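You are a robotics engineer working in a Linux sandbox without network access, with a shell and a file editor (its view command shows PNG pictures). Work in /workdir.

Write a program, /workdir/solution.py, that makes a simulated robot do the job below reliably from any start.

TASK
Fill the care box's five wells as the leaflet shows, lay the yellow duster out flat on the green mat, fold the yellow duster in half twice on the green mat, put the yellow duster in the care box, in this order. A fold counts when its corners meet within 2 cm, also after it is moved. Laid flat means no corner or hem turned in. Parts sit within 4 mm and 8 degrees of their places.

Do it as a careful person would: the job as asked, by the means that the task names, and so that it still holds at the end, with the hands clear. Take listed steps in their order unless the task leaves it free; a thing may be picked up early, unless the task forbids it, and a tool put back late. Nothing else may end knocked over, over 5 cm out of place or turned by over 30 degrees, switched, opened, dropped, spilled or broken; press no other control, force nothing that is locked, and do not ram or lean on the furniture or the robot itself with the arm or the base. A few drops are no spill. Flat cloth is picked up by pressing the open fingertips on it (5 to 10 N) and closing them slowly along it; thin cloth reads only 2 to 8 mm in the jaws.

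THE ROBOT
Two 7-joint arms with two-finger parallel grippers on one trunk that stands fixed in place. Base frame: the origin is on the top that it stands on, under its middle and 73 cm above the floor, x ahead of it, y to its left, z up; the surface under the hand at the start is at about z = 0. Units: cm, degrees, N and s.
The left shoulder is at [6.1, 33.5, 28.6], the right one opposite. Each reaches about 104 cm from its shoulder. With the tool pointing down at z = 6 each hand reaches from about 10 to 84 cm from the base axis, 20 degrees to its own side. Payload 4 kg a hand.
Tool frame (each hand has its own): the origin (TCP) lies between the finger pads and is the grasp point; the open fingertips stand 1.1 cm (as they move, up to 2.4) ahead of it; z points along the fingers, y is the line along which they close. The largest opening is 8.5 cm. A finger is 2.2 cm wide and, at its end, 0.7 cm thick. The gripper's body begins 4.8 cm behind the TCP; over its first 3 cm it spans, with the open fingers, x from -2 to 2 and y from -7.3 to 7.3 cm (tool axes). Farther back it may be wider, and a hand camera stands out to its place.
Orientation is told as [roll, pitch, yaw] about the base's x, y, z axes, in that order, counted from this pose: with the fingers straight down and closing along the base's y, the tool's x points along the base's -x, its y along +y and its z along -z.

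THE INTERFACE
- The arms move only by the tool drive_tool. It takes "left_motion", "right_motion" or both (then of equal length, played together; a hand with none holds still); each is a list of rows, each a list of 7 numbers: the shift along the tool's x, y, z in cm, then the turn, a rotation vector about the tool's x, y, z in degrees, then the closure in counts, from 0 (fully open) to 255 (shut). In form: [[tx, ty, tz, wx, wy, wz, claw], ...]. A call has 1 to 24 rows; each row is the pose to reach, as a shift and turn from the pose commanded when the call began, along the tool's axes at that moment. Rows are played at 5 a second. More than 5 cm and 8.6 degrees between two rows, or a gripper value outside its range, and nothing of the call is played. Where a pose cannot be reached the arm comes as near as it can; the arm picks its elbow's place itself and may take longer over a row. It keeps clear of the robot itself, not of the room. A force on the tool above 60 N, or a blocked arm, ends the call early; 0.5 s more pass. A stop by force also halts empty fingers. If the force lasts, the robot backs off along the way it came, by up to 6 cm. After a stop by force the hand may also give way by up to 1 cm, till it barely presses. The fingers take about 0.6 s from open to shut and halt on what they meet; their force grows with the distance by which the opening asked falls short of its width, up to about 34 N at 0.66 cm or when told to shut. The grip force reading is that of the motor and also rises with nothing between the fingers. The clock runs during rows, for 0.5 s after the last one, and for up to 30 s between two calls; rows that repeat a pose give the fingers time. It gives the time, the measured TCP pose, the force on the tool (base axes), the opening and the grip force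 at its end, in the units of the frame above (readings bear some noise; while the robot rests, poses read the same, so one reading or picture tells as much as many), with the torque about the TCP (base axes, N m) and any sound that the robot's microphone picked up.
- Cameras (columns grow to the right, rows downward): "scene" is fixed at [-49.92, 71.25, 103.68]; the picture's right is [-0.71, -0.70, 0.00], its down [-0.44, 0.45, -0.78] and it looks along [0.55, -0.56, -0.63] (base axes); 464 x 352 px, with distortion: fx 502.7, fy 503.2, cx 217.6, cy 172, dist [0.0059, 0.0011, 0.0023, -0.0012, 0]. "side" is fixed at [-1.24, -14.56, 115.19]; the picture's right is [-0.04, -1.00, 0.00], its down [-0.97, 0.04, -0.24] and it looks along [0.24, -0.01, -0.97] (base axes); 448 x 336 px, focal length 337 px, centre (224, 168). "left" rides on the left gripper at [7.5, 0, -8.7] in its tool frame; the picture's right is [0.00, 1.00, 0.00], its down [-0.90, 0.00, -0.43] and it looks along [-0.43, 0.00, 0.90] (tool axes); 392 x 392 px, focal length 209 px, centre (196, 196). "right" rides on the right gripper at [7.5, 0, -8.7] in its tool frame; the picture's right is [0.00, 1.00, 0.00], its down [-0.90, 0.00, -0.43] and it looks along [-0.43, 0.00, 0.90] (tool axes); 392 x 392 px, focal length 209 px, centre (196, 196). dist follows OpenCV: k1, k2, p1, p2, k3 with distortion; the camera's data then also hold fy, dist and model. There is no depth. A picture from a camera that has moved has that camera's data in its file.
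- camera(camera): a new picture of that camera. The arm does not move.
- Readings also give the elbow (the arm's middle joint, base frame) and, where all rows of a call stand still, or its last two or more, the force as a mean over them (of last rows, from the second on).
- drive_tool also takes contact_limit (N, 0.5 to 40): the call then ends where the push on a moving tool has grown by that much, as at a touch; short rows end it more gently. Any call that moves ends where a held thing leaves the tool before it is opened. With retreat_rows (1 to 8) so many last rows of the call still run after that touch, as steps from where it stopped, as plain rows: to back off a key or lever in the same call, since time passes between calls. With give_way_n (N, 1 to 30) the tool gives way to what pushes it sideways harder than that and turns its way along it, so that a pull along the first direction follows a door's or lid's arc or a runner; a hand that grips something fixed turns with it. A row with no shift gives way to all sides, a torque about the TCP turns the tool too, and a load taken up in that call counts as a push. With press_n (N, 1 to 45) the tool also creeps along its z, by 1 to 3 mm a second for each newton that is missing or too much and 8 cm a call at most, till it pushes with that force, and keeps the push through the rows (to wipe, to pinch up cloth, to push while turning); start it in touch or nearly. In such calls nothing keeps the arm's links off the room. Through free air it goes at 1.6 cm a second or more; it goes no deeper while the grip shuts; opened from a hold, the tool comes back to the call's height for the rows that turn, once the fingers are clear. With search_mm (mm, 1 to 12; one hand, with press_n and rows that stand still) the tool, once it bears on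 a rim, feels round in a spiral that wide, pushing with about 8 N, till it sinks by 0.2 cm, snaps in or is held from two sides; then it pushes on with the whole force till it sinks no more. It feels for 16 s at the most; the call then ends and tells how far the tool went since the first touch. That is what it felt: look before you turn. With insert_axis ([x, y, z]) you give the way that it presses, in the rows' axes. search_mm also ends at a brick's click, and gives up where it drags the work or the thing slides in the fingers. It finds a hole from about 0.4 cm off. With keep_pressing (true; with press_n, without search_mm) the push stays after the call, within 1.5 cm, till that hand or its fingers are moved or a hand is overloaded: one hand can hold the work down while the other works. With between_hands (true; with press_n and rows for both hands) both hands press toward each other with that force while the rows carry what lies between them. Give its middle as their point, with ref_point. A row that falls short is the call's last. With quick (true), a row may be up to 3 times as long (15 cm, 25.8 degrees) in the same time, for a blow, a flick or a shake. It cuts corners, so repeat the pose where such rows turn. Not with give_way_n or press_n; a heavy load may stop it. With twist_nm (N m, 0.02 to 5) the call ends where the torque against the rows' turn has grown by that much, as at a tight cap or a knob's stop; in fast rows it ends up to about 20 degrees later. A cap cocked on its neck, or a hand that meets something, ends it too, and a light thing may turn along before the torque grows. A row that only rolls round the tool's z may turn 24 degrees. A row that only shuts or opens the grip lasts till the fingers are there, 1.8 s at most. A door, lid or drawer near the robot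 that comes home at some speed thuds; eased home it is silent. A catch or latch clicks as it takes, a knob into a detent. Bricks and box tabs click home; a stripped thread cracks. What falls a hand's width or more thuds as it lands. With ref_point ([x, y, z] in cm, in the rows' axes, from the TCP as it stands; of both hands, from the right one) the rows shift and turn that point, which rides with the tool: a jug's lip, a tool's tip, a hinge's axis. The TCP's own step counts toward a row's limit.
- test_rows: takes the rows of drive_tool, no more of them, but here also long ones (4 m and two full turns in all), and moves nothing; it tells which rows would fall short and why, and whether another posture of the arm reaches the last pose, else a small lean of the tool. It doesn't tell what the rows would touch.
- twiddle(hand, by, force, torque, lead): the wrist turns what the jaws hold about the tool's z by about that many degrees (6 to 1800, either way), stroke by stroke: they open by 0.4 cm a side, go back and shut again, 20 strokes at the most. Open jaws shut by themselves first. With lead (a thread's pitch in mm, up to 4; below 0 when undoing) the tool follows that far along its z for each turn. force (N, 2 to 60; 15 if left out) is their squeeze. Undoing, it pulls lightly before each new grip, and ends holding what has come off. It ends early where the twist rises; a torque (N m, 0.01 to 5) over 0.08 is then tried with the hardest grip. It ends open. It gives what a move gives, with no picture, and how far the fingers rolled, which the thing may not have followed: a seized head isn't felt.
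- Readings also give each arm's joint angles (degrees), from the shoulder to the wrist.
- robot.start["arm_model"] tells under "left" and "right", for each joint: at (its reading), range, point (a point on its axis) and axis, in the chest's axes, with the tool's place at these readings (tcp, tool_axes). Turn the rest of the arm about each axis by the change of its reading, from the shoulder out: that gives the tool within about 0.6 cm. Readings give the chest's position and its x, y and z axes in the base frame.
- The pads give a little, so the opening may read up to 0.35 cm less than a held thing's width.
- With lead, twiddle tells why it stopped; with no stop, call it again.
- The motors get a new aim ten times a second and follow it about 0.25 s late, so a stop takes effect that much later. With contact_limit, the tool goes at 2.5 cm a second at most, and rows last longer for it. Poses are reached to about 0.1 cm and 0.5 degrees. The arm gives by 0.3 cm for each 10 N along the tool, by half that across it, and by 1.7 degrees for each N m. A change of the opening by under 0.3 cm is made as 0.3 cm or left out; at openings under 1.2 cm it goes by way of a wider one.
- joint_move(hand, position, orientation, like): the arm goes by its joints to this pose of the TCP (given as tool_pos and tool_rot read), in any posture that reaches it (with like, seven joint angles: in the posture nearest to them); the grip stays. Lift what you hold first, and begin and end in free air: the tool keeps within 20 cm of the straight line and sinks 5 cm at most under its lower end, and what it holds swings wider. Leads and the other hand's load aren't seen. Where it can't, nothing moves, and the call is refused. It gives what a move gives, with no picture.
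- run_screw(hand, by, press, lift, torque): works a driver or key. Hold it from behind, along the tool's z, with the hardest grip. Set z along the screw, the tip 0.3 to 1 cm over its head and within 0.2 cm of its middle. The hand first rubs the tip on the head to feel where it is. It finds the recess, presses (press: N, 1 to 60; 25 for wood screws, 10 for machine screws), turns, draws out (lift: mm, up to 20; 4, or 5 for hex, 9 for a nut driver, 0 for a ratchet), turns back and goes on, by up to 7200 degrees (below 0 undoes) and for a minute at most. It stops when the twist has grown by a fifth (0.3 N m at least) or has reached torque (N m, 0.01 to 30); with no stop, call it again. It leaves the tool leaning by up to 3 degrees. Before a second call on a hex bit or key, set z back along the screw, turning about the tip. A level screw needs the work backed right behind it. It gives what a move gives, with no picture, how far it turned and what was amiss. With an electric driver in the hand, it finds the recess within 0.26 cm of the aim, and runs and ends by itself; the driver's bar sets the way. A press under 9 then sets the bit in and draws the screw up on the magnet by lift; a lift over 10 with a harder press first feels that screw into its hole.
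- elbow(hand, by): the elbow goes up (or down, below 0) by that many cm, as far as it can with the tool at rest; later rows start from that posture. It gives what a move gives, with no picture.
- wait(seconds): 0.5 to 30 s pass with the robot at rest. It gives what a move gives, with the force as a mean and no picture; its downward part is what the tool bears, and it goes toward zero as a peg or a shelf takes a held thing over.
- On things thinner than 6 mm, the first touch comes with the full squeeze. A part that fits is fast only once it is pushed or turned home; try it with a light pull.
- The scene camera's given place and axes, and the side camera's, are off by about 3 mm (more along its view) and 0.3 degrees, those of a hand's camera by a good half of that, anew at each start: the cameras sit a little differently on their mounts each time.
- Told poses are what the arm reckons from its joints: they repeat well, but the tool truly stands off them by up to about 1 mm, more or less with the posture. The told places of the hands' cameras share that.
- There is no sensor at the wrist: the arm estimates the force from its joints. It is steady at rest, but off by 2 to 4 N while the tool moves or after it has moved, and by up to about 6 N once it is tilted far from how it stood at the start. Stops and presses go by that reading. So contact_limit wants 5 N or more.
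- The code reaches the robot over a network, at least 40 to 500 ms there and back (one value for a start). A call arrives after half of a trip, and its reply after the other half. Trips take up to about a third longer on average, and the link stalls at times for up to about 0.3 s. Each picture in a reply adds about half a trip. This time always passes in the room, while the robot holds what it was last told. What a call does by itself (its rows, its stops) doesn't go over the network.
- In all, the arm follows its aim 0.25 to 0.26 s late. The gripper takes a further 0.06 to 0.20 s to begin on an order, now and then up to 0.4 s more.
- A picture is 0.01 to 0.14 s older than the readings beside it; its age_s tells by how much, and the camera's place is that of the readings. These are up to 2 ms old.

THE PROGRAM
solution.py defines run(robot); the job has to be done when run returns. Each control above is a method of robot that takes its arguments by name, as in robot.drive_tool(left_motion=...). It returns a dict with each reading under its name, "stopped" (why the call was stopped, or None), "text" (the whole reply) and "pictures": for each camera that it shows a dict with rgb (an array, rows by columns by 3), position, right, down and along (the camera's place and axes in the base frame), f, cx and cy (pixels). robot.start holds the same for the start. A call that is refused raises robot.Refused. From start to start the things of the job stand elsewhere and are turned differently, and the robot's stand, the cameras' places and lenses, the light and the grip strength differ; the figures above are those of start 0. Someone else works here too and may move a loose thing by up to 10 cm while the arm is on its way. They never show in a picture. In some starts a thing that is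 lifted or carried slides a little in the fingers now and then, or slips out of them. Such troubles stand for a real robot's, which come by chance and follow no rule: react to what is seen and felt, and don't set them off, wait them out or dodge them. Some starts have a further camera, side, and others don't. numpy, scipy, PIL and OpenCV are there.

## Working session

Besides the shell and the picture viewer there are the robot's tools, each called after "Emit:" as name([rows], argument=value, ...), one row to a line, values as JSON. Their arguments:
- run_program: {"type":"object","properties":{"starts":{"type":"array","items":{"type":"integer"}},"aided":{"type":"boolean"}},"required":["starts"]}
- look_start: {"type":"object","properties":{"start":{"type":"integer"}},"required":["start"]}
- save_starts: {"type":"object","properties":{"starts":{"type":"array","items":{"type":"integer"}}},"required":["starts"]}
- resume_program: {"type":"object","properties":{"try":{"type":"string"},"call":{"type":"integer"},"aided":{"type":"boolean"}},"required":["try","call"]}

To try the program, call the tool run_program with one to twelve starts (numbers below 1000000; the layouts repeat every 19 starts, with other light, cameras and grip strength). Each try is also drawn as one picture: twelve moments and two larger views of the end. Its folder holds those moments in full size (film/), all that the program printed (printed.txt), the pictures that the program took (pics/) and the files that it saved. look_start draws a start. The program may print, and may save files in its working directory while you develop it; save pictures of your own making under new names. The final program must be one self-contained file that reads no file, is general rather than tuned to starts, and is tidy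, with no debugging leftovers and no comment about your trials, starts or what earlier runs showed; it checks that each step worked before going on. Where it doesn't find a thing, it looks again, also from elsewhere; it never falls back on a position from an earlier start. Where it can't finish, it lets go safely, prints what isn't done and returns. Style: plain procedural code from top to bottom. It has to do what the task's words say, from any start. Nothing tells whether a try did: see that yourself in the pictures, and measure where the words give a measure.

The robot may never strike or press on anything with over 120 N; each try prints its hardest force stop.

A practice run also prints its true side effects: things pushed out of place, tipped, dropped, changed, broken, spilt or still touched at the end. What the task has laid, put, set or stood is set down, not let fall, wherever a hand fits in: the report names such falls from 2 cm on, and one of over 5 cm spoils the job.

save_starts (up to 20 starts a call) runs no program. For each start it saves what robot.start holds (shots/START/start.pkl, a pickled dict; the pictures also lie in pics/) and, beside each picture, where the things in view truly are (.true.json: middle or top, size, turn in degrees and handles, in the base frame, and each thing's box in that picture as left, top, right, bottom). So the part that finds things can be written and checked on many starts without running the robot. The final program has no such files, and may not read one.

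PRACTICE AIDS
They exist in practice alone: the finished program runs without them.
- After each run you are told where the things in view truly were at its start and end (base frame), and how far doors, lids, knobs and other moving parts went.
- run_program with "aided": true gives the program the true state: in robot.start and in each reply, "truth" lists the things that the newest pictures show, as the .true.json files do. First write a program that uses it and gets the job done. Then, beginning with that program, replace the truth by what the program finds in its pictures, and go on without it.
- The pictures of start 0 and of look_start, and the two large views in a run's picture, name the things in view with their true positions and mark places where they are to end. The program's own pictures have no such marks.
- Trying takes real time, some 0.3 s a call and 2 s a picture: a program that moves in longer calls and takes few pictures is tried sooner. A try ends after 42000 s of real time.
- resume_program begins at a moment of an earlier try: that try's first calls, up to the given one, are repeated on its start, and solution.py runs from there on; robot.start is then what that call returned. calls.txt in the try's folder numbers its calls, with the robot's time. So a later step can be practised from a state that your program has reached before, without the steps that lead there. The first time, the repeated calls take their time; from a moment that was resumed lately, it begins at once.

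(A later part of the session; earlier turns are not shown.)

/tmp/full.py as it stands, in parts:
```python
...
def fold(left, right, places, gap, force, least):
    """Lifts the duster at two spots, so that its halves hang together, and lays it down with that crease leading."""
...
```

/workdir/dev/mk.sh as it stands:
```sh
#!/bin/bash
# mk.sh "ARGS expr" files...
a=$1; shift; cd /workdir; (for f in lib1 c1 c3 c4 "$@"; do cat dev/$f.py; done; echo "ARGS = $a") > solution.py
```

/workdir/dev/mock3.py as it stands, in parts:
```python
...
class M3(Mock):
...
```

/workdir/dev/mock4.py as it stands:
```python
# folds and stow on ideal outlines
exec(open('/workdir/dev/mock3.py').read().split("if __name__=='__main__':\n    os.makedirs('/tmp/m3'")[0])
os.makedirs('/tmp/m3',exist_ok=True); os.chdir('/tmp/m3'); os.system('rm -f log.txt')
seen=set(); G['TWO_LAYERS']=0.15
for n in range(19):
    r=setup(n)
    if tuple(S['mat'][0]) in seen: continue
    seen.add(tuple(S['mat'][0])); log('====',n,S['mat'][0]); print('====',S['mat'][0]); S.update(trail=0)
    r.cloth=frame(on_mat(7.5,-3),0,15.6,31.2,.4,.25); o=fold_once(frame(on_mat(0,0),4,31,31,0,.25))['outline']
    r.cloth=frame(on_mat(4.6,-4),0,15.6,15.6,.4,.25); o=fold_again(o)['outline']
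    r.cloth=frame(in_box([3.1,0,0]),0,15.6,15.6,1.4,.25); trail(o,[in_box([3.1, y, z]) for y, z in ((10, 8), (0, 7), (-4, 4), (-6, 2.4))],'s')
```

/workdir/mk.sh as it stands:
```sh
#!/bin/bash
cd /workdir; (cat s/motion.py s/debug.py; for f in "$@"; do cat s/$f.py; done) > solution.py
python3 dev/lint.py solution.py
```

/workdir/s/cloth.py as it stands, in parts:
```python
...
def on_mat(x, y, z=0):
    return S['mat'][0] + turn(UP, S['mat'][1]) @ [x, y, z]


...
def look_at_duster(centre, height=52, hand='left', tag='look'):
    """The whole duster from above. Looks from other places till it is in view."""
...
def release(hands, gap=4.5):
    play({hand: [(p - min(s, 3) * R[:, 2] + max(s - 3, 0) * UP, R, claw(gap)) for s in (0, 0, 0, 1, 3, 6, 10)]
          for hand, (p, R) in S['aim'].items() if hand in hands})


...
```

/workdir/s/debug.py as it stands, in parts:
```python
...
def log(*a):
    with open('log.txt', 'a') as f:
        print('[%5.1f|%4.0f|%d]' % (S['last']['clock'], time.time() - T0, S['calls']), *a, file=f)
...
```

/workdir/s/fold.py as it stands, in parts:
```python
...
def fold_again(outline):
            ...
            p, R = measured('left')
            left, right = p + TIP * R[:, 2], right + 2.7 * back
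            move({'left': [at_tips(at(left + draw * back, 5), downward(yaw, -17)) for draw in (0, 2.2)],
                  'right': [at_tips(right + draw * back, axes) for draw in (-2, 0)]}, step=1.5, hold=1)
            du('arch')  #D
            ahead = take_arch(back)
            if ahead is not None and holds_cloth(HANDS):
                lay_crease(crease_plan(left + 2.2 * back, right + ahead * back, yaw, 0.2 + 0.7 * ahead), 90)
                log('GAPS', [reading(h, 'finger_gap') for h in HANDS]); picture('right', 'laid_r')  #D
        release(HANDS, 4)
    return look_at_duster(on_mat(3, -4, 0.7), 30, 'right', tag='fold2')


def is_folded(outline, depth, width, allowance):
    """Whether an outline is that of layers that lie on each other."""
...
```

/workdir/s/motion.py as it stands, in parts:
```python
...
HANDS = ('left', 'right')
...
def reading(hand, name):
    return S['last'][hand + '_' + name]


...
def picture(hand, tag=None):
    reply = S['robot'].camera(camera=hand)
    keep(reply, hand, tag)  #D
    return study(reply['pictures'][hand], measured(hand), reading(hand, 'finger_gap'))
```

```bash
cd /workdir; grep -n -A28 "33.5" /tmp/m3/log.txt | cut -c1-200 | head -70; sed -n 1,200p dev/mock2.py | head -90
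```

```text
40:[ 19.1|   6|192] ==== 4 [39.5 33.5  0. ]
41-[ 19.1|   6|192] GRIPS [38.21 46.94  0.35] [40.09 20.01  0.35] cost 5 spin -4 (94, 0) (94, 0)
42-[ 37.5|   6|197] pinched [0.2, 0.2] [0.2, 0.2] gap 4.6 F 10
43-[ 58.0|   6|205] area 486 sides, cuts [31.2 15.6 31.2 15.6] [0.2 0.3 0.3 0.2]
44-[ 58.0|   6|205] GRIPS [53.45 31.15  0.67] [40.9  30.9   1.58] cost 0 spin -0 (0, -9) (-180, -20)
45-[ 80.0|   6|213] pinched [0.2] [0.2] gap 4.4 F 6
46-[ 86.3|   6|218] GAPS [0.2, 0.2] ahead -1.0
47-[ 91.3|   6|222] GAPS [0.2, 0.2] ahead -0.2
48-[ 96.3|   6|226] GAPS [0.2, 0.2] ahead 0.6
49-[110.0|   7|234] area 233 sides, cuts [15.4 15.2 15.3 15.2] [0.2 0.2 0.2 0.3]
50-[110.0|   7|234] GRIPS [44.1  22.68  0.85] cost 0 spin 0 (0, 0)
51-[119.1|   7|239] pinched [0.2] [0.2] gap 3.1 F 8
52-[127.4|   7|246] area 255 sides, cuts [16. 16. 16. 16.] [0.4 0.4 0.4 0.4]
53-[ 18.9|   8|276] ==== 9 [34.5 28.5  0. ]
54-[ 18.9|   8|276] GRIPS [33.21 41.94  0.35] [35.09 15.01  0.35] cost 5 spin -4 (94, 0) (94, 0)
55-[ 36.9|   8|281] pinched [0.2, 0.2] [0.2, 0.2] gap 4.6 F 10
56-[ 57.0|   9|289] area 486 sides, cuts [31.2 15.6 31.2 15.6] [0.3 0.3 0.3 0.3]
57-[ 57.0|   9|289] GRIPS [48.55 26.15  0.67] [36.   25.9   1.58] cost 0 spin 0 (0, -9) (180, -20)
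58-[ 79.0|   9|297] pinched [0.2] [0.2] gap 4.4 F 6
59-[ 85.3|   9|302] GAPS [0.2, 0.2] ahead -1.0
60-[ 90.3|   9|306] GAPS [0.2, 0.2] ahead -0.2
61-[ 95.3|   9|310] GAPS [0.2, 0.2] ahead 0.6
62-[109.0|   9|318] area 233 sides, cuts [15.3 15.2 15.4 15.2] [0.2 0.2 0.3 0.2]
63-[109.0|   9|318] GRIPS [39.1  17.69  0.85] cost 0 spin 0 (0, 0)
64-[118.1|   9|323] pinched [0.2] [0.2] gap 3.1 F 8
65-[126.4|   9|330] area 255 sides, cuts [16. 16. 16. 16.] [0.4 0.4 0.4 0.4]
66-[ 18.5|  11|354] ==== 13 [34.5 18.5  0. ]
67-[ 18.5|  11|354] GRIPS [33.21 31.94  0.35] [35.09  5.01  0.35] cost 6 spin -4 (94, 0) (94, 0)
68-[ 36.5|  11|359] pinched [0.2, 0.2] [0.2, 0.2] gap 4.6 F 10
"""kinematic stand-in with crude rendering of box and parts"""
import sys, os, pickle, json, time, numpy as np, cv2
G={'__name__':'sol'}; exec(compile(open('/workdir/solution.py').read(),'/workdir/solution.py','exec'),G); globals().update({k:v for k,v in G.items() if not k.startswith('__')})
class Refused(Exception): pass
COL=dict(white=(225,220,210),gold=(200,160,50),amber=(150,75,25),black=(45,45,48),sage=(125,165,150),blue=(90,115,170))
class Mock:
    Refused=Refused
    def __init__(s,n,slip):
        s.start=pickle.load(open(f'/workdir/shots/{n%19}/start.pkl','rb')); s.rng=np.random.default_rng(n); s.slip=slip
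        T={}
        for c in s.start['pictures']:
            for t in json.load(open(f'/workdir/shots/{n%19}/pics/000_{c}.true.json'))['things']: T[t['name']+str('top' in t)]=t
        s.mat=np.array(T['green matTrue']['top']); s.box=at(T['care boxFalse']['centre'],0)
        s.parts={k:[np.array(T[v+'False']['centre']),turn(UP,T[v+'False']['yaw']+90)] for k,v in NAMES.items()}
        s.pose={h:(np.array(s.start[h+'_tool_pos']),Rot.from_euler('xyz',s.start[h+'_tool_rot'],degrees=True).as_matrix()@ZERO_POSE) for h in HANDS}
        s.t=0; s.gap={h:8.5 for h in HANDS}; s.held=None; s.skin={k:skin(k,0.07) for k in PARTS}
        s.col={k:np.array([COL.get(m) or np.array((200,160,115))*(.45+.8*(hash(tuple((p*5).astype(int)))%97/97)) for p,m in zip(v[0],v[2])]).clip(0,255) for k,v in s.skin.items()}
    def truth(s):
        return [dict(name=NAMES[k],centre=m.round(2),yaw=round(heading(A[:,0])),tilt=round(np.degrees(np.arccos(np.clip(A[2,2],-1,1))))) for k,(m,A) in s.parts.items()]+[dict(name='care box',centre=s.box)]
    def reply(s,stop=None,text=''):
        r=dict(s.start,clock=s.t,pictures={},stopped=stop,text=text,truth=s.truth())
        for h,(p,R) in s.pose.items():
            r[h+'_tool_pos']=p.round(2).tolist(); r[h+'_tool_rot']=Rot.from_matrix(R@ZERO_POSE).as_euler('xyz',degrees=True).tolist(); r[h+'_finger_gap']=s.gap[h]; r[h+'_joint angles']=posture(h,p,R)[0]
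        return r
    def floor(s,m,A,k):
        foot=m-A[:,2]*np.sign(A[2,2])*PARTS[k]['size'][2]/2; l=foot-s.box
        if abs(l[0]+10.1)<4 and abs(l[1])<12.5: return .8 if min(np.hypot(l[0]-WELL_ROW,l[1]-w[0]) for w in (*WELLS,SLOT))<.11 else 3.0
        return .2 if np.abs(m-s.mat)[:2].max()<21 else .8 if abs(l[0])<14 and abs(l[1])<12.5 else 0
    def drive_tool(s,left_motion=None,right_motion=None,**kw):
        stop=None
        for h,m in(('left',left_motion),('right',right_motion)):
            if m is None: continue
            m=np.array(m); assert 1<=len(m)<=24 and m[:,6].min()>=0 and m[:,6].max()<=255
            p,R=s.pose[h]; prev=np.zeros(7)
            for row in m:
                assert np.linalg.norm(row[:3]-prev[:3])<=5,(h,row,prev)
                assert np.degrees((Rot.from_rotvec(prev[3:6],degrees=True).inv()*Rot.from_rotvec(row[3:6],degrees=True)).magnitude())<=8.6,(h,row,prev)
                prev=row; s.t+=.2
                RR=R@Rot.from_rotvec(row[3:6],degrees=True).as_matrix(); pp=p+R@row[:3]
                if not 25<posture(h,pp,RR)[1]<73: print('reach',h,pp.round(1),'t',s.t)
                s.pose[h]=(pp,RR); s.gap[h]=float(np.interp(row[6],[0,100,126.5,229],[8.52,5.24,4.17,0]))
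                if row[6]>250 and s.held is None:
                    for k,(c,A) in s.parts.items():
                        o=(c-pp)@RR
                        if np.linalg.norm(o)<3.6 and abs(o[1])<1: s.held=(h,k,o*[1,0,1],RR.T@A,np.abs(RR[:,1]@A).argmax()); s.t0=s.t; s.drop=s.slip>0 and s.rng.random()<.5
                if s.held and s.held[0]==h:
                    _,k,o,rel,ax=s.held; c,A=s.parts[k]=[pp+RR@o,RR@rel]; under=s.floor(c,A,k)+half_height(k,A[None])[0]-c[2]
                    if row[6]<220: s.held=None; c[2]+=under; under<-1 and print('FALL',k,under); continue
                    s.gap[h]=PARTS[k]['size'][ax]
                    if under>.1 and 'contact_limit' in kw: stop='touch'; break
                    if under>.3: print('RAM',k,under)
                    if s.drop and s.t>s.t0+2.2:
                        s.slip-=1; s.held=None; s.gap[h]=0; stop='left the tool'
                        A=part_axes(np.array([0,0,0,s.rng.uniform(0,360),s.rng.choice([90,90,90,90,180]),s.rng.choice([0,90])]))[0]
                        c=c+s.rng.normal(0,1.5,3); c[2]=s.floor(c,A,k)+half_height(k,A[None])[0]; s.parts[k]=[c,A]; print('slip',k,c.round(1),A[:,2].round(1)); break
        s.t+=.9
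        return s.reply(stop)
    def joint_move(s,hand,position,orientation,like=None):
        s.pose[hand]=(np.array(position),Rot.from_euler('xyz',orientation,degrees=True).as_matrix()@ZERO_POSE); s.t+=8
        return s.reply()
    def test_rows(s,**kw):
        assert all(len(v)<=24 for v in kw.values()); return dict(text='')
    def wait(s,seconds): s.t+=seconds; return s.reply()
    def camera(s,camera):
        s.t+=.3; p,R=s.pose[camera]
        pic=dict(position=p+R@EYE,right=R[:,1],down=R@[-.903,0,-.429],along=R@[-.429,0,.903],f=209.4,cx=196.,cy=196.)
        im=np.zeros((392,392,3),np.uint8); im[:]=(110,85,80)
        def draw(P,col):
            P=P[(P-pic['position'])@pic['along']>2]
            if len(P)>2: cv2.fillConvexPoly(im,cv2.convexHull(((project(pic,P)-.5)*16).astype(np.int32)),col,cv2.LINE_8,4)
        draw(frame(s.mat,0,42,42,.2),(70,125,100))
        draw(np.vstack([frame(s.box,0,28,25,z) for z in (0,3.6)]),(225,190,145))
        draw(frame(s.box+[WELL_ROW,0,0],0,6.2,23.4,3),(100,75,70))
        for a,r in WELLS: draw(ring(s.box+[WELL_ROW,a,0],r,3,40),(50,38,30))
        draw(frame(s.box+[WELL_ROW,SLOT[0],0],0,*SLOT[1:],3),(50,38,30))
        for y,c in ((-18,(70,150,120)),(-20.5,(60,90,160))): draw(s.box+[20,y,14]+ring(ORIGIN,1.2,0)[:,[2,0,1]],c)
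        if hasattr(s,'cloth'): draw(s.cloth,(215,175,40))
        P=np.vstack([m+s.skin[k][0]@A.T for k,(m,A) in s.parts.items()]); C=np.vstack([s.col[k] for k in s.parts])
        ok=~((np.abs(P-s.box-[WELL_ROW,0,0])<[3,12,3]).all(1)); P,C=P[ok],C[ok]
        d=(P-pic['position'])@pic['along']; o=np.argsort(-d); o=o[d[o]>2]; uv=np.floor(project(pic,P[o])).astype(int); ok=((uv>=0)&(uv<391)).all(1); o=o[ok]; uv=uv[ok]
        front=np.vstack([s.skin[k][1]@A.T for k,(m,A) in s.parts.items()])[~((np.abs(np.vstack([m+s.skin[k][0]@A.T for k,(m,A) in s.parts.items()])-s.box-[WELL_ROW,0,0])<[3,12,3]).all(1))]
        f=(front[o]*(pic['position']-P[o])).sum(1)>0; o=o[f]; uv=uv[f]
        lay=np.zeros_like(im); lay[uv[:,1],uv[:,0]]=C[o]; full=cv2.morphologyEx(lay,cv2.MORPH_CLOSE,np.ones((3,3))); lay=np.where(lay.any(2,keepdims=True),lay,full)
        pic['rgb']=cv2.GaussianBlur(np.where(lay.any(2,keepdims=True),lay,im),(0,0),.6)
        return dict(pictures={camera:pic},truth=s.truth(),stopped=None)
if __name__=='__main__':
    n=int(sys.argv[1]); d=f'/tmp/mock/start{n}'; os.system(f'rm -rf {d}; mkdir -p {d}'); os.chdir(d)
    r=Mock(n,int(sys.argv[2])); t0=time.time(); begin(r); fill_wells(); print(n,'done',round(r.t),'cpu',round(time.time()-t0),{k:(m-r.box).round(1).tolist() for k,(m,A) in r.parts.items()})
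```

```bash
cd /workdir; python3 - <<'E'
s=open('s/fold.py').read()
s=s.replace("""                log('GAPS', [reading(h, 'finger_gap') for h in HANDS]); picture('right', 'laid_r')  #D
        release(HANDS, 4)
    return look_at_duster(on_mat(3, -4, 0.7), 30, 'right', tag='fold2')
""","""                log('GAPS', [reading(h, 'finger_gap') for h in HANDS]); picture('right', 'laid_r')  #D
                release(HANDS, 4)
                return look_at_duster(on_mat(3, -4, 0.7), 30, 'right', tag='fold2')
        release(HANDS, 4)
    return look_at_duster(on_mat(4, -2), 42, tag='fold2')
""")
open('s/fold.py','w').write(s)
s=open('dev/mock4.py').read()
s=s.replace("seen=set(); G['TWO_LAYERS']=0.15","""seen=set(); G['TWO_LAYERS']=0.15
_r=M3.reply
def rep(s,*a,**k):
    r=_r(s,*a,**k)
    for h in HANDS: r[h+'_finger_gap']=max(r[h+'_finger_gap'],.45)
    return r
M3.reply=rep
HEM=float(os.environ.get('HEM',-1.6)); G['hem_ahead']=lambda b:HEM""")
s=s.replace("on_mat(4.6,-4),0,15.6,15.6","on_mat(4.6,0),0,15.6,15.6")
open('dev/mock4.py','w').write(s)
E
./mk.sh vision places models parts cloth fold main; python3 dev/mock4.py 2>&1 | tail -30; HEM=2 python3 dev/mock4.py 2>&1 | tail -30
```

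```text
==== [39.5  8.5  0. ]
==== [39.5 13.5  0. ]
==== [39.5 23.5  0. ]
==== [39.5 33.5  0. ]
ROOM 0.8991578564287064 71.30000000000038
==== [34.5 28.5  0. ]
ROOM 0.3580763093621755 70.30000000000037
ROOM 0.851591914286665 91.00000000000058
==== [34.5 18.5  0. ]
==== [39.5 18.5  0. ]
==== [39.5  8.5  0. ]
==== [39.5 13.5  0. ]
==== [39.5 23.5  0. ]
==== [39.5 33.5  0. ]
ROOM 0.8991578564287064 71.30000000000038
==== [34.5 28.5  0. ]
ROOM 0.3580763093621755 70.30000000000037
ROOM 1.3713388657310794 91.8000000000006
==== [34.5 18.5  0. ]
==== [39.5 18.5  0. ]
```

```bash
cd /workdir; sed -i 's/^LIMIT = [0-9]*/LIMIT = 1700/' s/debug.py; ./mk.sh vision places models parts cloth fold main x3 x13; mkdir -p bak/s_056; cp s/*.py bak/s_056/
```

```text
(no output)
```

Emit:
run_program(starts=[105,106,107,108,109,110,111,112,113,114,115,116], aided=true)

```text
start 105: the program ran to its end; ended at 279 s after 118 calls; force stops 0; side effects: none; picture: runs/056_start105/film.png
truly, at the start (base frame, cm): oak oil bottle middle [21.7, -25.6, 5.3], turned 153.0 degrees; beeswax jar middle [1.5, 11.4, 2.4], turned 41.0 degrees; green touch-up pot middle [10.1, 10.2, 2.8], turned 60.0 degrees; blue touch-up pot middle [6.2, -9.4, 2.8], turned -155.0 degrees; cork block middle [17.7, 5.9, 3.5], turned 155.0 degrees; yellow duster middle [38.0, 67.2, 1.8], its own corners [[43.8, 71.5, 0.1], [37.9, 66.5, 0.3], [25.7, 63.7, 0.1], [36.2, 77.9, -0.3]], 31% lying open; green mat top [39.5, 33.5, 0.2], turned -90.0 degrees; care box top [44.1, -3.5, 0.8], turned -90.0 degrees; care box middle [41.0, -3.5, 1.8], turned -90.0 degrees; care leaflet middle [65.4, -9.0, 13.3], turned -90.0 degrees
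truly, at the end (base frame, cm): oak oil bottle middle [21.7, -25.6, 5.3], turned 153.0 degrees; beeswax jar middle [1.5, 11.4, 2.4], turned 41.0 degrees; green touch-up pot middle [10.1, 10.2, 2.8], turned 60.0 degrees; blue touch-up pot middle [6.2, -9.4, 2.8], turned -155.0 degrees; cork block middle [17.7, 5.9, 3.5], turned 155.0 degrees; yellow duster middle [45.1, 29.6, 0.3], its own corners [[29.0, 45.1, 0.3], [60.7, 45.2, 0.7], [61.2, 14.2, 0.1], [31.1, 14.9, 0.3]], 100% lying open; green mat top [39.5, 33.5, 0.2], turned -90.0 degrees; care box top [44.1, -3.5, 0.8], turned -90.0 degrees; care box middle [41.0, -3.5, 1.8], turned -90.0 degrees; care leaflet middle [65.4, -9.0, 13.3], turned -90.0 degrees
Not done: fill the wells, lay the duster out flat, fold it twice, put it in the box (time).

start 106: the program ran to its end; ended at 298 s after 142 calls; force stops 0; side effects: none; picture: runs/056_start106/film.png
truly, at the start (base frame, cm): oak oil bottle middle [16.0, -5.2, 5.3], turned 88.0 degrees; beeswax jar middle [9.0, -7.3, 2.4], turned 81.0 degrees; green touch-up pot middle [15.5, -23.0, 2.8], turned 50.0 degrees; blue touch-up pot middle [4.1, 10.0, 2.8], turned -114.0 degrees; cork block middle [7.8, -17.2, 3.5], turned 1.0 degrees; yellow duster middle [21.0, 59.3, 1.7], its own corners [[29.1, 60.4, 0.1], [20.0, 58.9, 0.1], [8.1, 60.8, 0.1], [24.5, 69.8, 0.1]], 31% lying open; green mat top [34.5, 28.5, 0.2], turned -90.0 degrees; care box top [39.1, -8.5, 0.8], turned -90.0 degrees; care box middle [36.0, -8.5, 1.8], turned -90.0 degrees; care leaflet middle [60.4, -14.0, 13.3], turned -90.0 degrees
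truly, at the end (base frame, cm): oak oil bottle middle [16.0, -5.2, 5.3], turned 88.0 degrees; beeswax jar middle [9.0, -7.3, 2.4], turned 81.0 degrees; green touch-up pot middle [15.5, -23.0, 2.8], turned 50.0 degrees; blue touch-up pot middle [4.1, 10.0, 2.8], turned -114.0 degrees; cork block middle [7.8, -17.2, 3.5], turned 1.0 degrees; yellow duster middle [36.4, 29.2, 0.3], its own corners [[50.9, 46.0, 0.3], [53.2, 15.4, 1.3], [22.2, 12.6, 0.7], [22.8, 40.9, 0.3]], 99% lying open; green mat top [34.5, 28.5, 0.2], turned -90.0 degrees; care box top [39.1, -8.5, 0.8], turned -90.0 degrees; care box middle [36.0, -8.5, 1.8], turned -90.0 degrees; care leaflet middle [60.4, -14.0, 13.3], turned -90.0 degrees
Not done: fill the wells, lay the duster out flat, fold it twice, put it in the box (time).

start 107: the program ran to its end; ended at 377 s after 158 calls; force stops 0; side effects: none; picture: runs/056_start107/film.png
truly, at the start (base frame, cm): oak oil bottle middle [14.4, -23.6, 5.3], turned 76.0 degrees; beeswax jar middle [20.8, -3.0, 2.4], turned 146.0 degrees; green touch-up pot middle [7.4, 13.9, 2.8], turned -128.0 degrees; blue touch-up pot middle [7.0, -7.4, 2.8], turned -159.0 degrees; cork block middle [14.4, -11.4, 3.5], turned -142.0 degrees; yellow duster middle [37.2, 61.8, 1.8], its own corners [[45.1, 65.4, 0.1], [36.6, 61.1, 0.1], [23.2, 60.0, 0.1], [39.8, 70.2, 0.1]], 29% lying open; green mat top [39.5, 33.5, 0.2], turned -90.0 degrees; care box top [44.1, -3.5, 0.8], turned -90.0 degrees; care box middle [41.0, -3.5, 1.8], turned -90.0 degrees; care leaflet middle [65.4, -9.0, 13.3], turned -90.0 degrees
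truly, at the end (base frame, cm): oak oil bottle middle [14.4, -23.6, 5.3], turned 76.0 degrees; beeswax jar middle [20.8, -3.0, 2.4], turned 146.0 degrees; green touch-up pot middle [7.4, 13.9, 2.8], turned -128.0 degrees; blue touch-up pot middle [7.0, -7.4, 2.8], turned -159.0 degrees; cork block middle [14.4, -11.4, 3.5], turned -142.0 degrees; yellow duster middle [43.9, 28.6, 1.0], its own corners [[35.2, 35.8, 0.3], [36.1, 38.4, 0.3], [41.4, 37.5, 0.3], [39.4, 32.9, 0.3]], 29% lying open; green mat top [39.5, 33.5, 0.2], turned -90.0 degrees; care box top [44.1, -3.5, 0.8], turned -90.0 degrees; care box middle [41.0, -3.5, 1.8], turned -90.0 degrees

start 108: the program ran to its end; ended at 337 s after 156 calls; force stops 0; side effects: none; picture: runs/056_start108/film.png
truly, at the start (base frame, cm): oak oil bottle middle [35.3, -44.0, 5.3], turned -168.0 degrees; beeswax jar middle [4.9, -15.7, 2.4], turned -130.0 degrees; green touch-up pot middle [17.3, -11.8, 2.8], turned 87.0 degrees; blue touch-up pot middle [0.1, -23.7, 2.8], turned 130.0 degrees; cork block middle [17.7, -23.7, 3.5], turned 18.0 degrees; yellow duster middle [29.3, 51.0, 1.7], its own corners [[36.3, 57.5, 0.1], [29.7, 48.1, 0.1], [17.6, 46.9, 0.1], [28.9, 61.1, 0.1]], 31% lying open; green mat top [34.5, 18.5, 0.2], turned -90.0 degrees; care box top [39.1, -18.5, 0.8], turned -90.0 degrees; care leaflet middle [60.4, -24.0, 13.3], turned -90.0 degrees; care box middle [36.0, -18.5, 1.8], turned -90.0 degrees
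truly, at the end (base frame, cm): oak oil bottle middle [35.3, -44.0, 5.3], turned -168.0 degrees; beeswax jar middle [4.9, -15.7, 2.4], turned -130.0 degrees; green touch-up pot middle [17.3, -11.8, 2.8], turned 87.0 degrees; blue touch-up pot middle [0.1, -23.7, 2.8], turned 130.0 degrees; cork block middle [17.7, -23.7, 3.5], turned 18.0 degrees; yellow duster middle [39.5, -19.2, 1.3], its own corners [[32.7, -10.0, 0.9], [32.6, -10.7, 0.9], [33.4, -11.9, 2.0], [33.6, -11.5, 1.9]], 27% lying open; green mat top [34.5, 18.5, 0.2], turned -90.0 degrees; care box top [39.1, -18.5, 0.8], turned -90.0 degrees; care box middle [36.0, -18.5, 1.8], turned -90.0 degrees; care leaflet middle [60.4, -24.0, 13.3], turned -90.0 degrees

start 109: the program ran to its end; ended at 258 s after 122 calls; force stops 0; side effects: none; picture: runs/056_start109/film.png
truly, at the start (base frame, cm): oak oil bottle middle [12.6, 6.4, 5.3], turned -121.0 degrees; beeswax jar middle [14.8, -5.8, 2.4], turned -123.0 degrees; green touch-up pot middle [19.1, 4.5, 2.8], turned 4.0 degrees; blue touch-up pot middle [29.9, -23.8, 2.8], turned 30.0 degrees; cork block middle [3.4, -11.9, 3.5], turned 131.0 degrees; yellow duster middle [28.9, 66.1, 1.8], its own corners [[37.6, 70.1, 0.1], [31.5, 62.0, 0.1], [17.5, 65.9, 0.1], [32.8, 75.4, 0.4]], 32% lying open; green mat top [39.5, 33.5, 0.2], turned -90.0 degrees; care box top [44.1, -3.5, 0.8], turned -90.0 degrees; care box middle [41.0, -3.5, 1.8], turned -90.0 degrees; care leaflet middle [65.4, -9.0, 13.3], turned -90.0 degrees
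truly, at the end (base frame, cm): oak oil bottle middle [12.6, 6.4, 5.3], turned -121.0 degrees; beeswax jar middle [14.8, -5.8, 2.4], turned -123.0 degrees; green touch-up pot middle [19.1, 4.5, 2.8], turned 4.0 degrees; blue touch-up pot middle [29.9, -23.8, 2.8], turned 30.0 degrees; cork block middle [3.4, -11.9, 3.5], turned 131.0 degrees; yellow duster middle [44.5, -2.9, 1.2], its own corners [[37.2, 4.5, 0.9], [37.6, 5.3, 1.5], [37.6, 5.4, 1.3], [37.9, 5.1, 1.1]], 26% lying open; green mat top [39.5, 33.5, 0.2], turned -90.0 degrees; care box top [44.1, -3.5, 0.8], turned -90.0 degrees; care box middle [41.0, -3.5, 1.8], turned -90.0 degrees; care leaflet middle [65.4, -9.0, 13.3], turned -90.0 degrees

start 110: the program ran to its end; ended at 346 s after 152 calls; force stops 0; side effects: none; picture: runs/056_start110/film.png
truly, at the start (base frame, cm): oak oil bottle middle [33.7, -38.8, 5.3], turned 158.0 degrees; beeswax jar middle [20.3, -3.8, 2.4], turned 140.0 degrees; green touch-up pot middle [13.4, 12.3, 2.8], turned 133.0 degrees; blue touch-up pot middle [19.9, -28.2, 2.8], turned -1.0 degrees; cork block middle [6.0, 7.6, 3.5], turned 9.0 degrees; yellow duster middle [28.3, 57.9, 1.7], its own corners [[37.9, 57.7, 0.1], [27.8, 54.1, 0.5], [15.9, 63.0, 0.1], [36.2, 65.1, 0.1]], 33% lying open; green mat top [39.5, 23.5, 0.2], turned -90.0 degrees; care box top [44.1, -13.5, 0.8], turned -90.0 degrees; care box middle [41.0, -13.5, 1.8], turned -90.0 degrees; care leaflet middle [65.4, -19.0, 13.3], turned -90.0 degrees
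truly, at the end (base frame, cm): oak oil bottle middle [33.7, -38.8, 5.3], turned 158.0 degrees; beeswax jar middle [20.3, -3.8, 2.4], turned 140.0 degrees; green touch-up pot middle [13.4, 12.3, 2.8], turned 133.0 degrees; blue touch-up pot middle [19.9, -28.2, 2.8], turned -1.0 degrees; cork block middle [6.0, 7.6, 3.5], turned 9.0 degrees; yellow duster middle [44.1, -13.5, 1.2], its own corners [[36.7, -6.6, 0.9], [36.6, -6.1, 1.3], [36.3, -5.8, 1.0], [37.0, -5.8, 1.0]], 25% lying open; green mat top [39.5, 23.5, 0.2], turned -90.0 degrees; care box top [44.1, -13.5, 0.8], turned -90.0 degrees; care box middle [41.0, -13.5, 1.8], turned -90.0 degrees; care leaflet middle [65.4, -19.0, 13.3], turned -90.0 degrees

start 111: the program ran to its end; ended at 189 s after 74 calls; force stops 0; side effects: none; picture: runs/056_start111/film.png
truly, at the start (base frame, cm): oak oil bottle middle [23.2, -9.2, 5.3], turned -17.0 degrees; beeswax jar middle [2.2, -15.4, 2.4], turned -58.0 degrees; green touch-up pot middle [8.7, 16.0, 2.8], turned 105.0 degrees; blue touch-up pot middle [29.2, -38.6, 2.8], turned -22.0 degrees; cork block middle [18.8, -17.6, 3.5], turned 98.0 degrees; yellow duster middle [29.8, 54.4, 2.0], its own corners [[37.3, 57.9, 0.1], [29.4, 54.6, 0.8], [18.2, 54.1, 0.1], [32.9, 62.6, 0.1]], 29% lying open; green mat top [39.5, 23.5, 0.2], turned -90.0 degrees; care box top [44.1, -13.5, 0.8], turned -90.0 degrees; care box middle [41.0, -13.5, 1.8], turned -90.0 degrees; care leaflet middle [65.4, -19.0, 13.3], turned -90.0 degrees
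truly, at the end (base frame, cm): oak oil bottle middle [23.2, -9.2, 5.3], turned -17.0 degrees; beeswax jar middle [2.2, -15.4, 2.4], turned -58.0 degrees; green touch-up pot middle [8.7, 16.0, 2.8], turned 105.0 degrees; blue touch-up pot middle [29.2, -38.6, 2.8], turned -22.0 degrees; cork block middle [18.8, -17.6, 3.5], turned 98.0 degrees; yellow duster middle [42.1, 26.0, 0.6], its own corners [[51.5, 38.6, 1.5], [54.6, 13.6, 0.3], [28.7, 9.3, 0.7], [26.5, 40.0, 1.7]], 84% lying open; green mat top [39.5, 23.5, 0.2], turned -90.0 degrees; care box top [44.1, -13.5, 0.8], turned -90.0 degrees; care box middle [41.0, -13.5, 1.8], turned -90.0 degrees; care leaflet middle [65.4, -19.0, 13.3], turned -90.0 degrees
Not done: fill the wells, lay the duster out flat, fold it twice, put it in the box (time).

start 112: the program ran to its end; ended at 304 s after 142 calls; force stops 0; side effects: none; picture: runs/056_start112/film.png
truly, at the start (base frame, cm): oak oil bottle middle [7.0, -8.1, 5.3], turned 6.0 degrees; beeswax jar middle [22.0, -36.8, 2.4], turned -178.0 degrees; green touch-up pot middle [0.6, -24.5, 2.8], turned -6.0 degrees; blue touch-up pot middle [11.0, 6.1, 2.8], turned 116.0 degrees; cork block middle [18.5, -16.0, 3.5], turned -6.0 degrees; yellow duster middle [31.4, 52.7, 1.6], its own corners [[38.8, 55.0, 0.1], [31.0, 49.8, 0.1], [16.7, 51.7, 0.1], [34.4, 62.8, -0.2]], 31% lying open; green mat top [39.5, 18.5, 0.2], turned -90.0 degrees; care box top [44.1, -18.5, 0.8], turned -90.0 degrees; care box middle [41.0, -18.5, 1.8], turned -90.0 degrees; care leaflet middle [65.4, -24.0, 13.3], turned -90.0 degrees
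truly, at the end (base frame, cm): oak oil bottle middle [7.0, -8.1, 5.3], turned 6.0 degrees; beeswax jar middle [22.0, -36.8, 2.4], turned -178.0 degrees; green touch-up pot middle [0.6, -24.5, 2.8], turned -6.0 degrees; blue touch-up pot middle [11.0, 6.1, 2.8], turned 116.0 degrees; cork block middle [18.5, -16.0, 3.5], turned -6.0 degrees; yellow duster middle [37.4, 12.5, 0.4], its own corners [[53.5, 27.7, 0.3], [51.6, -2.5, 1.3], [21.2, -3.1, 0.4], [22.4, 28.0, 0.7]], 98% lying open; green mat top [39.5, 18.5, 0.2], turned -90.0 degrees; care box top [44.1, -18.5, 0.8], turned -90.0 degrees; care box middle [41.0, -18.5, 1.8], turned -90.0 degrees; care leaflet middle [65.4, -24.0, 13.3], turned -90.0 degrees
Not done: fill the wells, lay the duster out flat, fold it twice, put it in the box (time).

start 113: the program ran to its end; ended at 332 s after 144 calls; force stops 0; side effects: none; picture: runs/056_start113/film.png
truly, at the start (base frame, cm): oak oil bottle middle [32.1, -41.7, 5.3], turned 61.0 degrees; beeswax jar middle [10.3, -9.4, 2.4], turned 162.0 degrees; green touch-up pot middle [6.7, 12.7, 2.8], turned 60.0 degrees; blue touch-up pot middle [7.3, -23.7, 2.8], turned -172.0 degrees; cork block middle [17.3, -22.6, 3.5], turned -180.0 degrees; yellow duster middle [30.6, 48.8, 1.8], its own corners [[39.3, 51.4, 0.1], [29.5, 47.0, 0.1], [17.3, 49.3, 0.1], [35.0, 56.7, 0.1]], 31% lying open; green mat top [34.5, 18.5, 0.2], turned -90.0 degrees; care box top [39.1, -18.5, 0.8], turned -90.0 degrees; care box middle [36.0, -18.5, 1.8], turned -90.0 degrees; care leaflet middle [60.4, -24.0, 13.3], turned -90.0 degrees
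truly, at the end (base frame, cm): oak oil bottle middle [32.1, -41.7, 5.3], turned 61.0 degrees; beeswax jar middle [10.3, -9.4, 2.4], turned 162.0 degrees; green touch-up pot middle [6.7, 12.7, 2.8], turned 60.0 degrees; blue touch-up pot middle [7.3, -23.7, 2.8], turned -172.0 degrees; cork block middle [17.3, -22.6, 3.5], turned -180.0 degrees; yellow duster middle [38.9, -19.8, 1.2], its own corners [[31.4, -12.1, 0.9], [31.8, -11.8, 1.0], [32.5, -11.6, 1.0], [32.4, -11.7, 0.9]], 27% lying open; green mat top [34.5, 18.5, 0.2], turned -90.0 degrees; care box top [39.1, -18.5, 0.8], turned -90.0 degrees; care box middle [36.0, -18.5, 1.8], turned -90.0 degrees; care leaflet middle [60.4, -24.0, 13.3], turned -90.0 degrees

start 114: the program ran to its end; ended at 294 s after 142 calls; force stops 0; side effects: none; picture: runs/056_start114/film.png
truly, at the start (base frame, cm): oak oil bottle middle [14.6, -15.5, 5.3], turned 42.0 degrees; beeswax jar middle [5.4, -23.9, 2.4], turned 27.0 degrees; green touch-up pot middle [17.6, -32.7, 2.8], turned -34.0 degrees; blue touch-up pot middle [14.8, -26.2, 2.8], turned -96.0 degrees; cork block middle [22.6, -16.7, 3.5], turned 106.0 degrees; yellow duster middle [39.3, 41.0, 1.8], its own corners [[46.7, 43.2, 0.1], [38.9, 39.1, 1.3], [25.6, 41.4, 0.1], [42.0, 50.7, 0.1]], 30% lying open; green mat top [39.5, 8.5, 0.2], turned -90.0 degrees; care box top [44.1, -28.5, 0.8], turned -90.0 degrees; care leaflet middle [65.4, -34.0, 13.3], turned -90.0 degrees; care box middle [41.0, -28.5, 1.8], turned -90.0 degrees
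truly, at the end (base frame, cm): oak oil bottle middle [14.6, -15.5, 5.3], turned 42.0 degrees; beeswax jar middle [5.4, -23.9, 2.4], turned 27.0 degrees; green touch-up pot middle [17.6, -32.7, 2.8], turned -34.0 degrees; blue touch-up pot middle [14.8, -26.2, 2.8], turned -96.0 degrees; cork block middle [22.6, -16.7, 3.5], turned 106.0 degrees; yellow duster middle [43.9, 5.5, 0.3], its own corners [[58.3, -11.4, 0.3], [28.4, -7.6, 0.3], [29.7, 22.6, 0.3], [60.9, 19.5, 0.1]], 100% lying open; green mat top [39.5, 8.5, 0.2], turned -90.0 degrees; care box top [44.1, -28.5, 0.8], turned -90.0 degrees; care box middle [41.0, -28.5, 1.8], turned -90.0 degrees; care leaflet middle [65.4, -34.0, 13.3], turned -90.0 degrees
Not done: fill the wells, lay the duster out flat, fold it twice, put it in the box (time).

start 115: the program ran to its end; ended at 257 s after 119 calls; force stops 0; side effects: none; picture: runs/056_start115/film.png
truly, at the start (base frame, cm): oak oil bottle middle [6.6, -23.9, 5.3], turned -45.0 degrees; beeswax jar middle [13.6, -23.2, 2.4], turned -16.0 degrees; green touch-up pot middle [10.3, -12.3, 2.8], turned -127.0 degrees; blue touch-up pot middle [21.1, -28.5, 2.8], turned -79.0 degrees; cork block middle [22.1, -17.3, 3.5], turned -139.0 degrees; yellow duster middle [32.6, 42.0, 1.8], its own corners [[41.5, 45.8, 0.1], [32.3, 38.9, 0.1], [19.2, 40.4, 0.1], [35.4, 51.7, 0.1]], 33% lying open; green mat top [39.5, 13.5, 0.2], turned -90.0 degrees; care box top [44.1, -23.5, 0.8], turned -90.0 degrees; care box middle [41.0, -23.5, 1.8], turned -90.0 degrees; care leaflet middle [65.4, -29.0, 13.3], turned -90.0 degrees
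truly, at the end (base frame, cm): oak oil bottle middle [6.6, -23.9, 5.3], turned -45.0 degrees; beeswax jar middle [13.6, -23.2, 2.4], turned -16.0 degrees; green touch-up pot middle [10.3, -12.3, 2.8], turned -127.0 degrees; blue touch-up pot middle [21.1, -28.5, 2.8], turned -79.0 degrees; cork block middle [22.1, -17.3, 3.5], turned -139.0 degrees; yellow duster middle [47.1, 9.0, 0.8], its own corners [[40.5, -4.4, 0.3], [39.9, -3.1, 0.3], [39.0, 20.3, 1.1], [39.1, 20.4, 1.0]], 41% lying open; green mat top [39.5, 13.5, 0.2], turned -90.0 degrees; care box top [44.1, -23.5, 0.8], turned -90.0 degrees; care box middle [41.0, -23.5, 1.8], turned -90.0 degrees

start 116: the program ran to its end; ended at 260 s after 137 calls; force stops 0; side effects: none; picture: runs/056_start116/film.png
truly, at the start (base frame, cm): oak oil bottle middle [4.2, -15.2, 5.3], turned 3.0 degrees; beeswax jar middle [20.5, -6.7, 2.4], turned -96.0 degrees; green touch-up pot middle [11.3, 6.7, 2.8], turned -121.0 degrees; blue touch-up pot middle [10.2, -4.6, 2.8], turned 34.0 degrees; cork block middle [19.7, -15.2, 3.5], turned -5.0 degrees; yellow duster middle [36.1, 59.7, 1.5], its own corners [[44.3, 60.2, 0.1], [35.4, 55.1, 0.1], [23.4, 60.8, 0.1], [39.6, 67.0, -4.5]], 32% lying open; green mat top [39.5, 23.5, 0.2], turned -90.0 degrees; care box top [44.1, -13.5, 0.8], turned -90.0 degrees; care box middle [41.0, -13.5, 1.8], turned -90.0 degrees; care leaflet middle [65.4, -19.0, 13.3], turned -90.0 degrees
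truly, at the end (base frame, cm): oak oil bottle middle [4.2, -15.2, 5.3], turned 3.0 degrees; beeswax jar middle [20.5, -6.7, 2.4], turned -96.0 degrees; green touch-up pot middle [11.3, 6.7, 2.8], turned -121.0 degrees; blue touch-up pot middle [10.2, -4.6, 2.8], turned 34.0 degrees; cork block middle [19.7, -15.2, 3.5], turned -5.0 degrees; yellow duster middle [44.2, -13.3, 1.2], its own corners [[36.9, -5.5, 2.9], [38.2, -6.2, 1.2], [37.7, -5.1, 0.9], [37.4, -5.7, 0.9]], 26% lying open; care box top [44.1, -13.5, 0.8], turned -90.0 degrees; care box middle [41.0, -13.5, 1.8], turned -90.0 degrees; care leaflet middle [65.4, -19.0, 13.3], turned -90.0 degrees
```

```bash
cd /workdir; python3 dev/t48.py 056 | cut -c1-260; for d in runs/056*; do echo "== $d"; grep -E "RESULT|GAPS|FAILED" $d/log.txt | cut -c1-120; done
```

```text
056 107  6.4 y [-0.4  2.2  1.4 -3.2] x [-2.8 -1.9  3.4  1.4] z [ 0.3  0.3  0.3  0.3] f1 [ 0.6  0.5] [ 0.5 -0.3] z [ 0.8  0.7] 276 sides, cuts [14.6 16.6 18.1 19.7] [1.  1.1 1.4 3. ] [0.33, 0.35, 0.4, 0.4] 0.28
056 108  2.3 y [-0.8 -0.3  1.1  0.0] x [ 0.6  0.6 -0.2 -0.9] z [ 1.4  1.3  0.3  0.3] f1 [ 0.1  0.2] [ 0.5 -0.3] z [ 0.9  0.4] 255 sides, cuts [16.1 16.8 16.3 15.2] [1.9 0.3 0.4 0.1] [0.36, 0.61, 0.57] 0.32
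056 109  1.6 y [ 0.0  0.5  0.4 -0.9] x [-0.2  0.0  0.5 -0.4] z [ 0.9  0.7  0.5  0.3] f1 [ 0.6 -0.1] [ 0.6  0.1] z [ 0.5  0.4] 258 sides, cuts [16.3 16.2 16.3 15.5] [0.2 0.5 0.2 0.2] [0.61, 0.61] 0.35
056 110  1.0 y [-0.3  0.5  0.4 -0.4] x [-0.2 -0.4  0.5  0.1] z [ 0.7  0.3  0.4  0.3] f1 [ 0.2  0.2] [ 0.6 -0.1] z [ 0.4  0.8] 254 sides, cuts [16.  15.9 16.4 15.4] [0.8 0.3 0.4 0.1] [0.41, 0.41] 0.37
056 113  1.3 y [-0.0  0.3  0.5 -0.7] x [-0.6 -0.3  0.6  0.3] z [ 0.3  0.4  0.3  0.3] f1 [ 0.5 -0.1] [ 0.2  0.0] z [ 0.3  0.7] 263 sides, cuts [16.6 16.8 16.  15.7] [1.1 0.5 0.3 0. ] [0.47, 0.44] 0.47
056 115 24.8 y [ 12.0  12.1 -12.7 -11.4] x [-0.6 -0.5  0.9  0.3] z [ 1.1  1.0  0.3  0.3] f1 [ 0.3 -0.1] [ 0.4 -0.1] z [ 1.0  0.3] 390 sides, cuts [25.2 15.6 24.8 15.7] [0.4 0.  0.7 0.3] [1.15, 1.08, 1.08] 0.43
056 116  3.7 y [ 0.5 -0.1  1.0 -1.4] x [-1.5  0.6 -0.3  1.1] z [ 2.1  0.7  0.3  0.3] f1 [ 1.9 -1.9] [ 0.5 -0.7] z [ 0.3  1.3] 261 sides, cuts [16.1 16.6 16.4 15.5] [0.8 0.2 0.2 0.1] [0.47, 0.47] 0.47
4 mean
 [[-0.12 -0.02  0.36 -0.22]
 [-0.29  0.23  0.58 -0.52]
 [ 0.28  0.13 -0.17 -0.24]] 
sd
 [[ 0.43  0.38  0.34  0.47]
 [ 0.32  0.32  0.30  0.34]
 [ 0.21  0.22  0.21  0.19]]
raw [ 1.00  1.30  1.60  2.30]
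xoff [ 1.00  1.20  1.60  2.40] flat z [ 1.00  1.20  1.60  2.10]
xoff+f1 [ 1.10  1.30  1.50  2.50] flat z [ 1.10  1.30  1.40  2.30]
+yoff [ 1.20  1.30  1.50  2.50] flat z [ 1.20  1.30  1.50  2.20]
== runs/056_start105
[276.9|1897|116] FAILED time
== runs/056_start106
[295.6|2171|140] FAILED time
== runs/056_start107
[243.9|1968|102] RESULT flat
[270.8|2149|115] RESULT fold1 [0.6, 0.9, 30.9, 31.2, 31.4, 31.7]
[345.7|3146|140] GAPS [0.28, 0.33] ahead 2.0
[350.6|3235|144] GAPS [0.28, 0.35] ahead 2.8
[355.9|3331|148] GAPS [0.28, 0.4] ahead 3.6
[363.1|3494|151] GAPS [0.28, 0.4]
[376.4|3598|158] RESULT fold2 [2.8, 5.0, 5.1, 5.4, 6.4, 6.4]
== runs/056_start108
[196.2|1471|86] RESULT flat
[230.5|1815|99] RESULT fold1 [0.2, 0.6, 31.2, 31.4, 31.5, 31.7]
[287.7|2571|124] GAPS [0.32, 0.36] ahead 3.8
[297.0|2751|128] GAPS [0.32, 0.61] ahead 4.0
[303.4|2895|131] GAPS [0.32, 0.57]
[316.6|2984|138] RESULT fold2 [0.5, 1.3, 1.8, 1.9, 2.0, 2.3]
[337.2|3210|156] RESULT stow [0.5, 0.7, 1.6, 1.8, 2.0, 2.3]
== runs/056_start109
[136.8| 862|60] RESULT flat
[167.4|1216|73] RESULT fold1 [0.6, 0.6, 31.6, 31.7, 31.7, 31.8]
[207.5|1704|86] GAPS [0.35, 0.61] ahead 0.6
[214.1|1831|89] GAPS [0.35, 0.61]
[235.2|1926|104] RESULT fold2 [0.5, 0.6, 1.0, 1.1, 1.5, 1.6]
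[258.0|2097|122] RESULT stow [0.2, 0.5, 0.5, 0.9, 1.1, 1.1]
== runs/056_start110
[199.4|1434|86] RESULT flat
[235.4|1786|99] RESULT fold1 [0.3, 0.8, 31.5, 31.6, 31.7, 31.8]
[289.0|2481|116] GAPS [0.37, 0.41] ahead 1.9
[295.9|2624|119] GAPS [0.37, 0.41]
[320.2|2749|134] RESULT fold2 [0.5, 0.9, 0.9, 0.9, 1.0, 1.0]
[345.5|2970|152] RESULT stow [0.5, 0.6, 0.6, 0.7, 0.9, 0.9]
== runs/056_start111
[187.0|1878|72] FAILED time
== runs/056_start112
[302.2|2197|140] FAILED time
== runs/056_start113
[226.7|1826|90] RESULT flat
[258.6|2090|103] RESULT fold1 [0.4, 0.5, 31.7, 31.7, 31.8, 31.8]
[288.0|2432|116] GAPS [0.47, 0.47] ahead 0.1
[294.8|2568|119] GAPS [0.47, 0.44]
[308.0|2642|126] RESULT fold2 [0.4, 0.9, 1.1, 1.2, 1.2, 1.3]
[331.3|2856|144] RESULT stow [0.2, 0.5, 0.6, 0.7, 1.1, 1.2]
== runs/056_start114
[292.0|2165|140] FAILED time
== runs/056_start115
[169.3|1278|77] RESULT flat
[200.1|1548|90] RESULT fold1 [0.4, 0.4, 31.6, 31.7, 31.7, 31.8]
[234.2|2009|103] GAPS [0.43, 1.15] ahead 0.2
[240.0|2101|107] GAPS [0.43, 1.08] ahead 0.2
[245.6|2225|111] GAPS [0.43, 1.08] ahead 0.2
[257.2|2299|119] RESULT fold2 [0.2, 1.4, 23.4, 23.5, 24.8, 24.8]
== runs/056_start116
[160.8|1301|75] RESULT flat
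[188.0|1544|88] RESULT fold1 [1.3, 2.7, 29.6, 30.2, 31.4, 32.1]
[213.1|1844|101] GAPS [0.47, 0.47] ahead 0.1
[219.3|1958|104] GAPS [0.47, 0.47]
[239.8|2036|119] RESULT fold2 [1.4, 1.5, 2.2, 2.6, 2.8, 3.7]
[259.9|2207|137] RESULT stow [0.7, 1.0, 1.2, 2.1, 2.2, 2.3]
```

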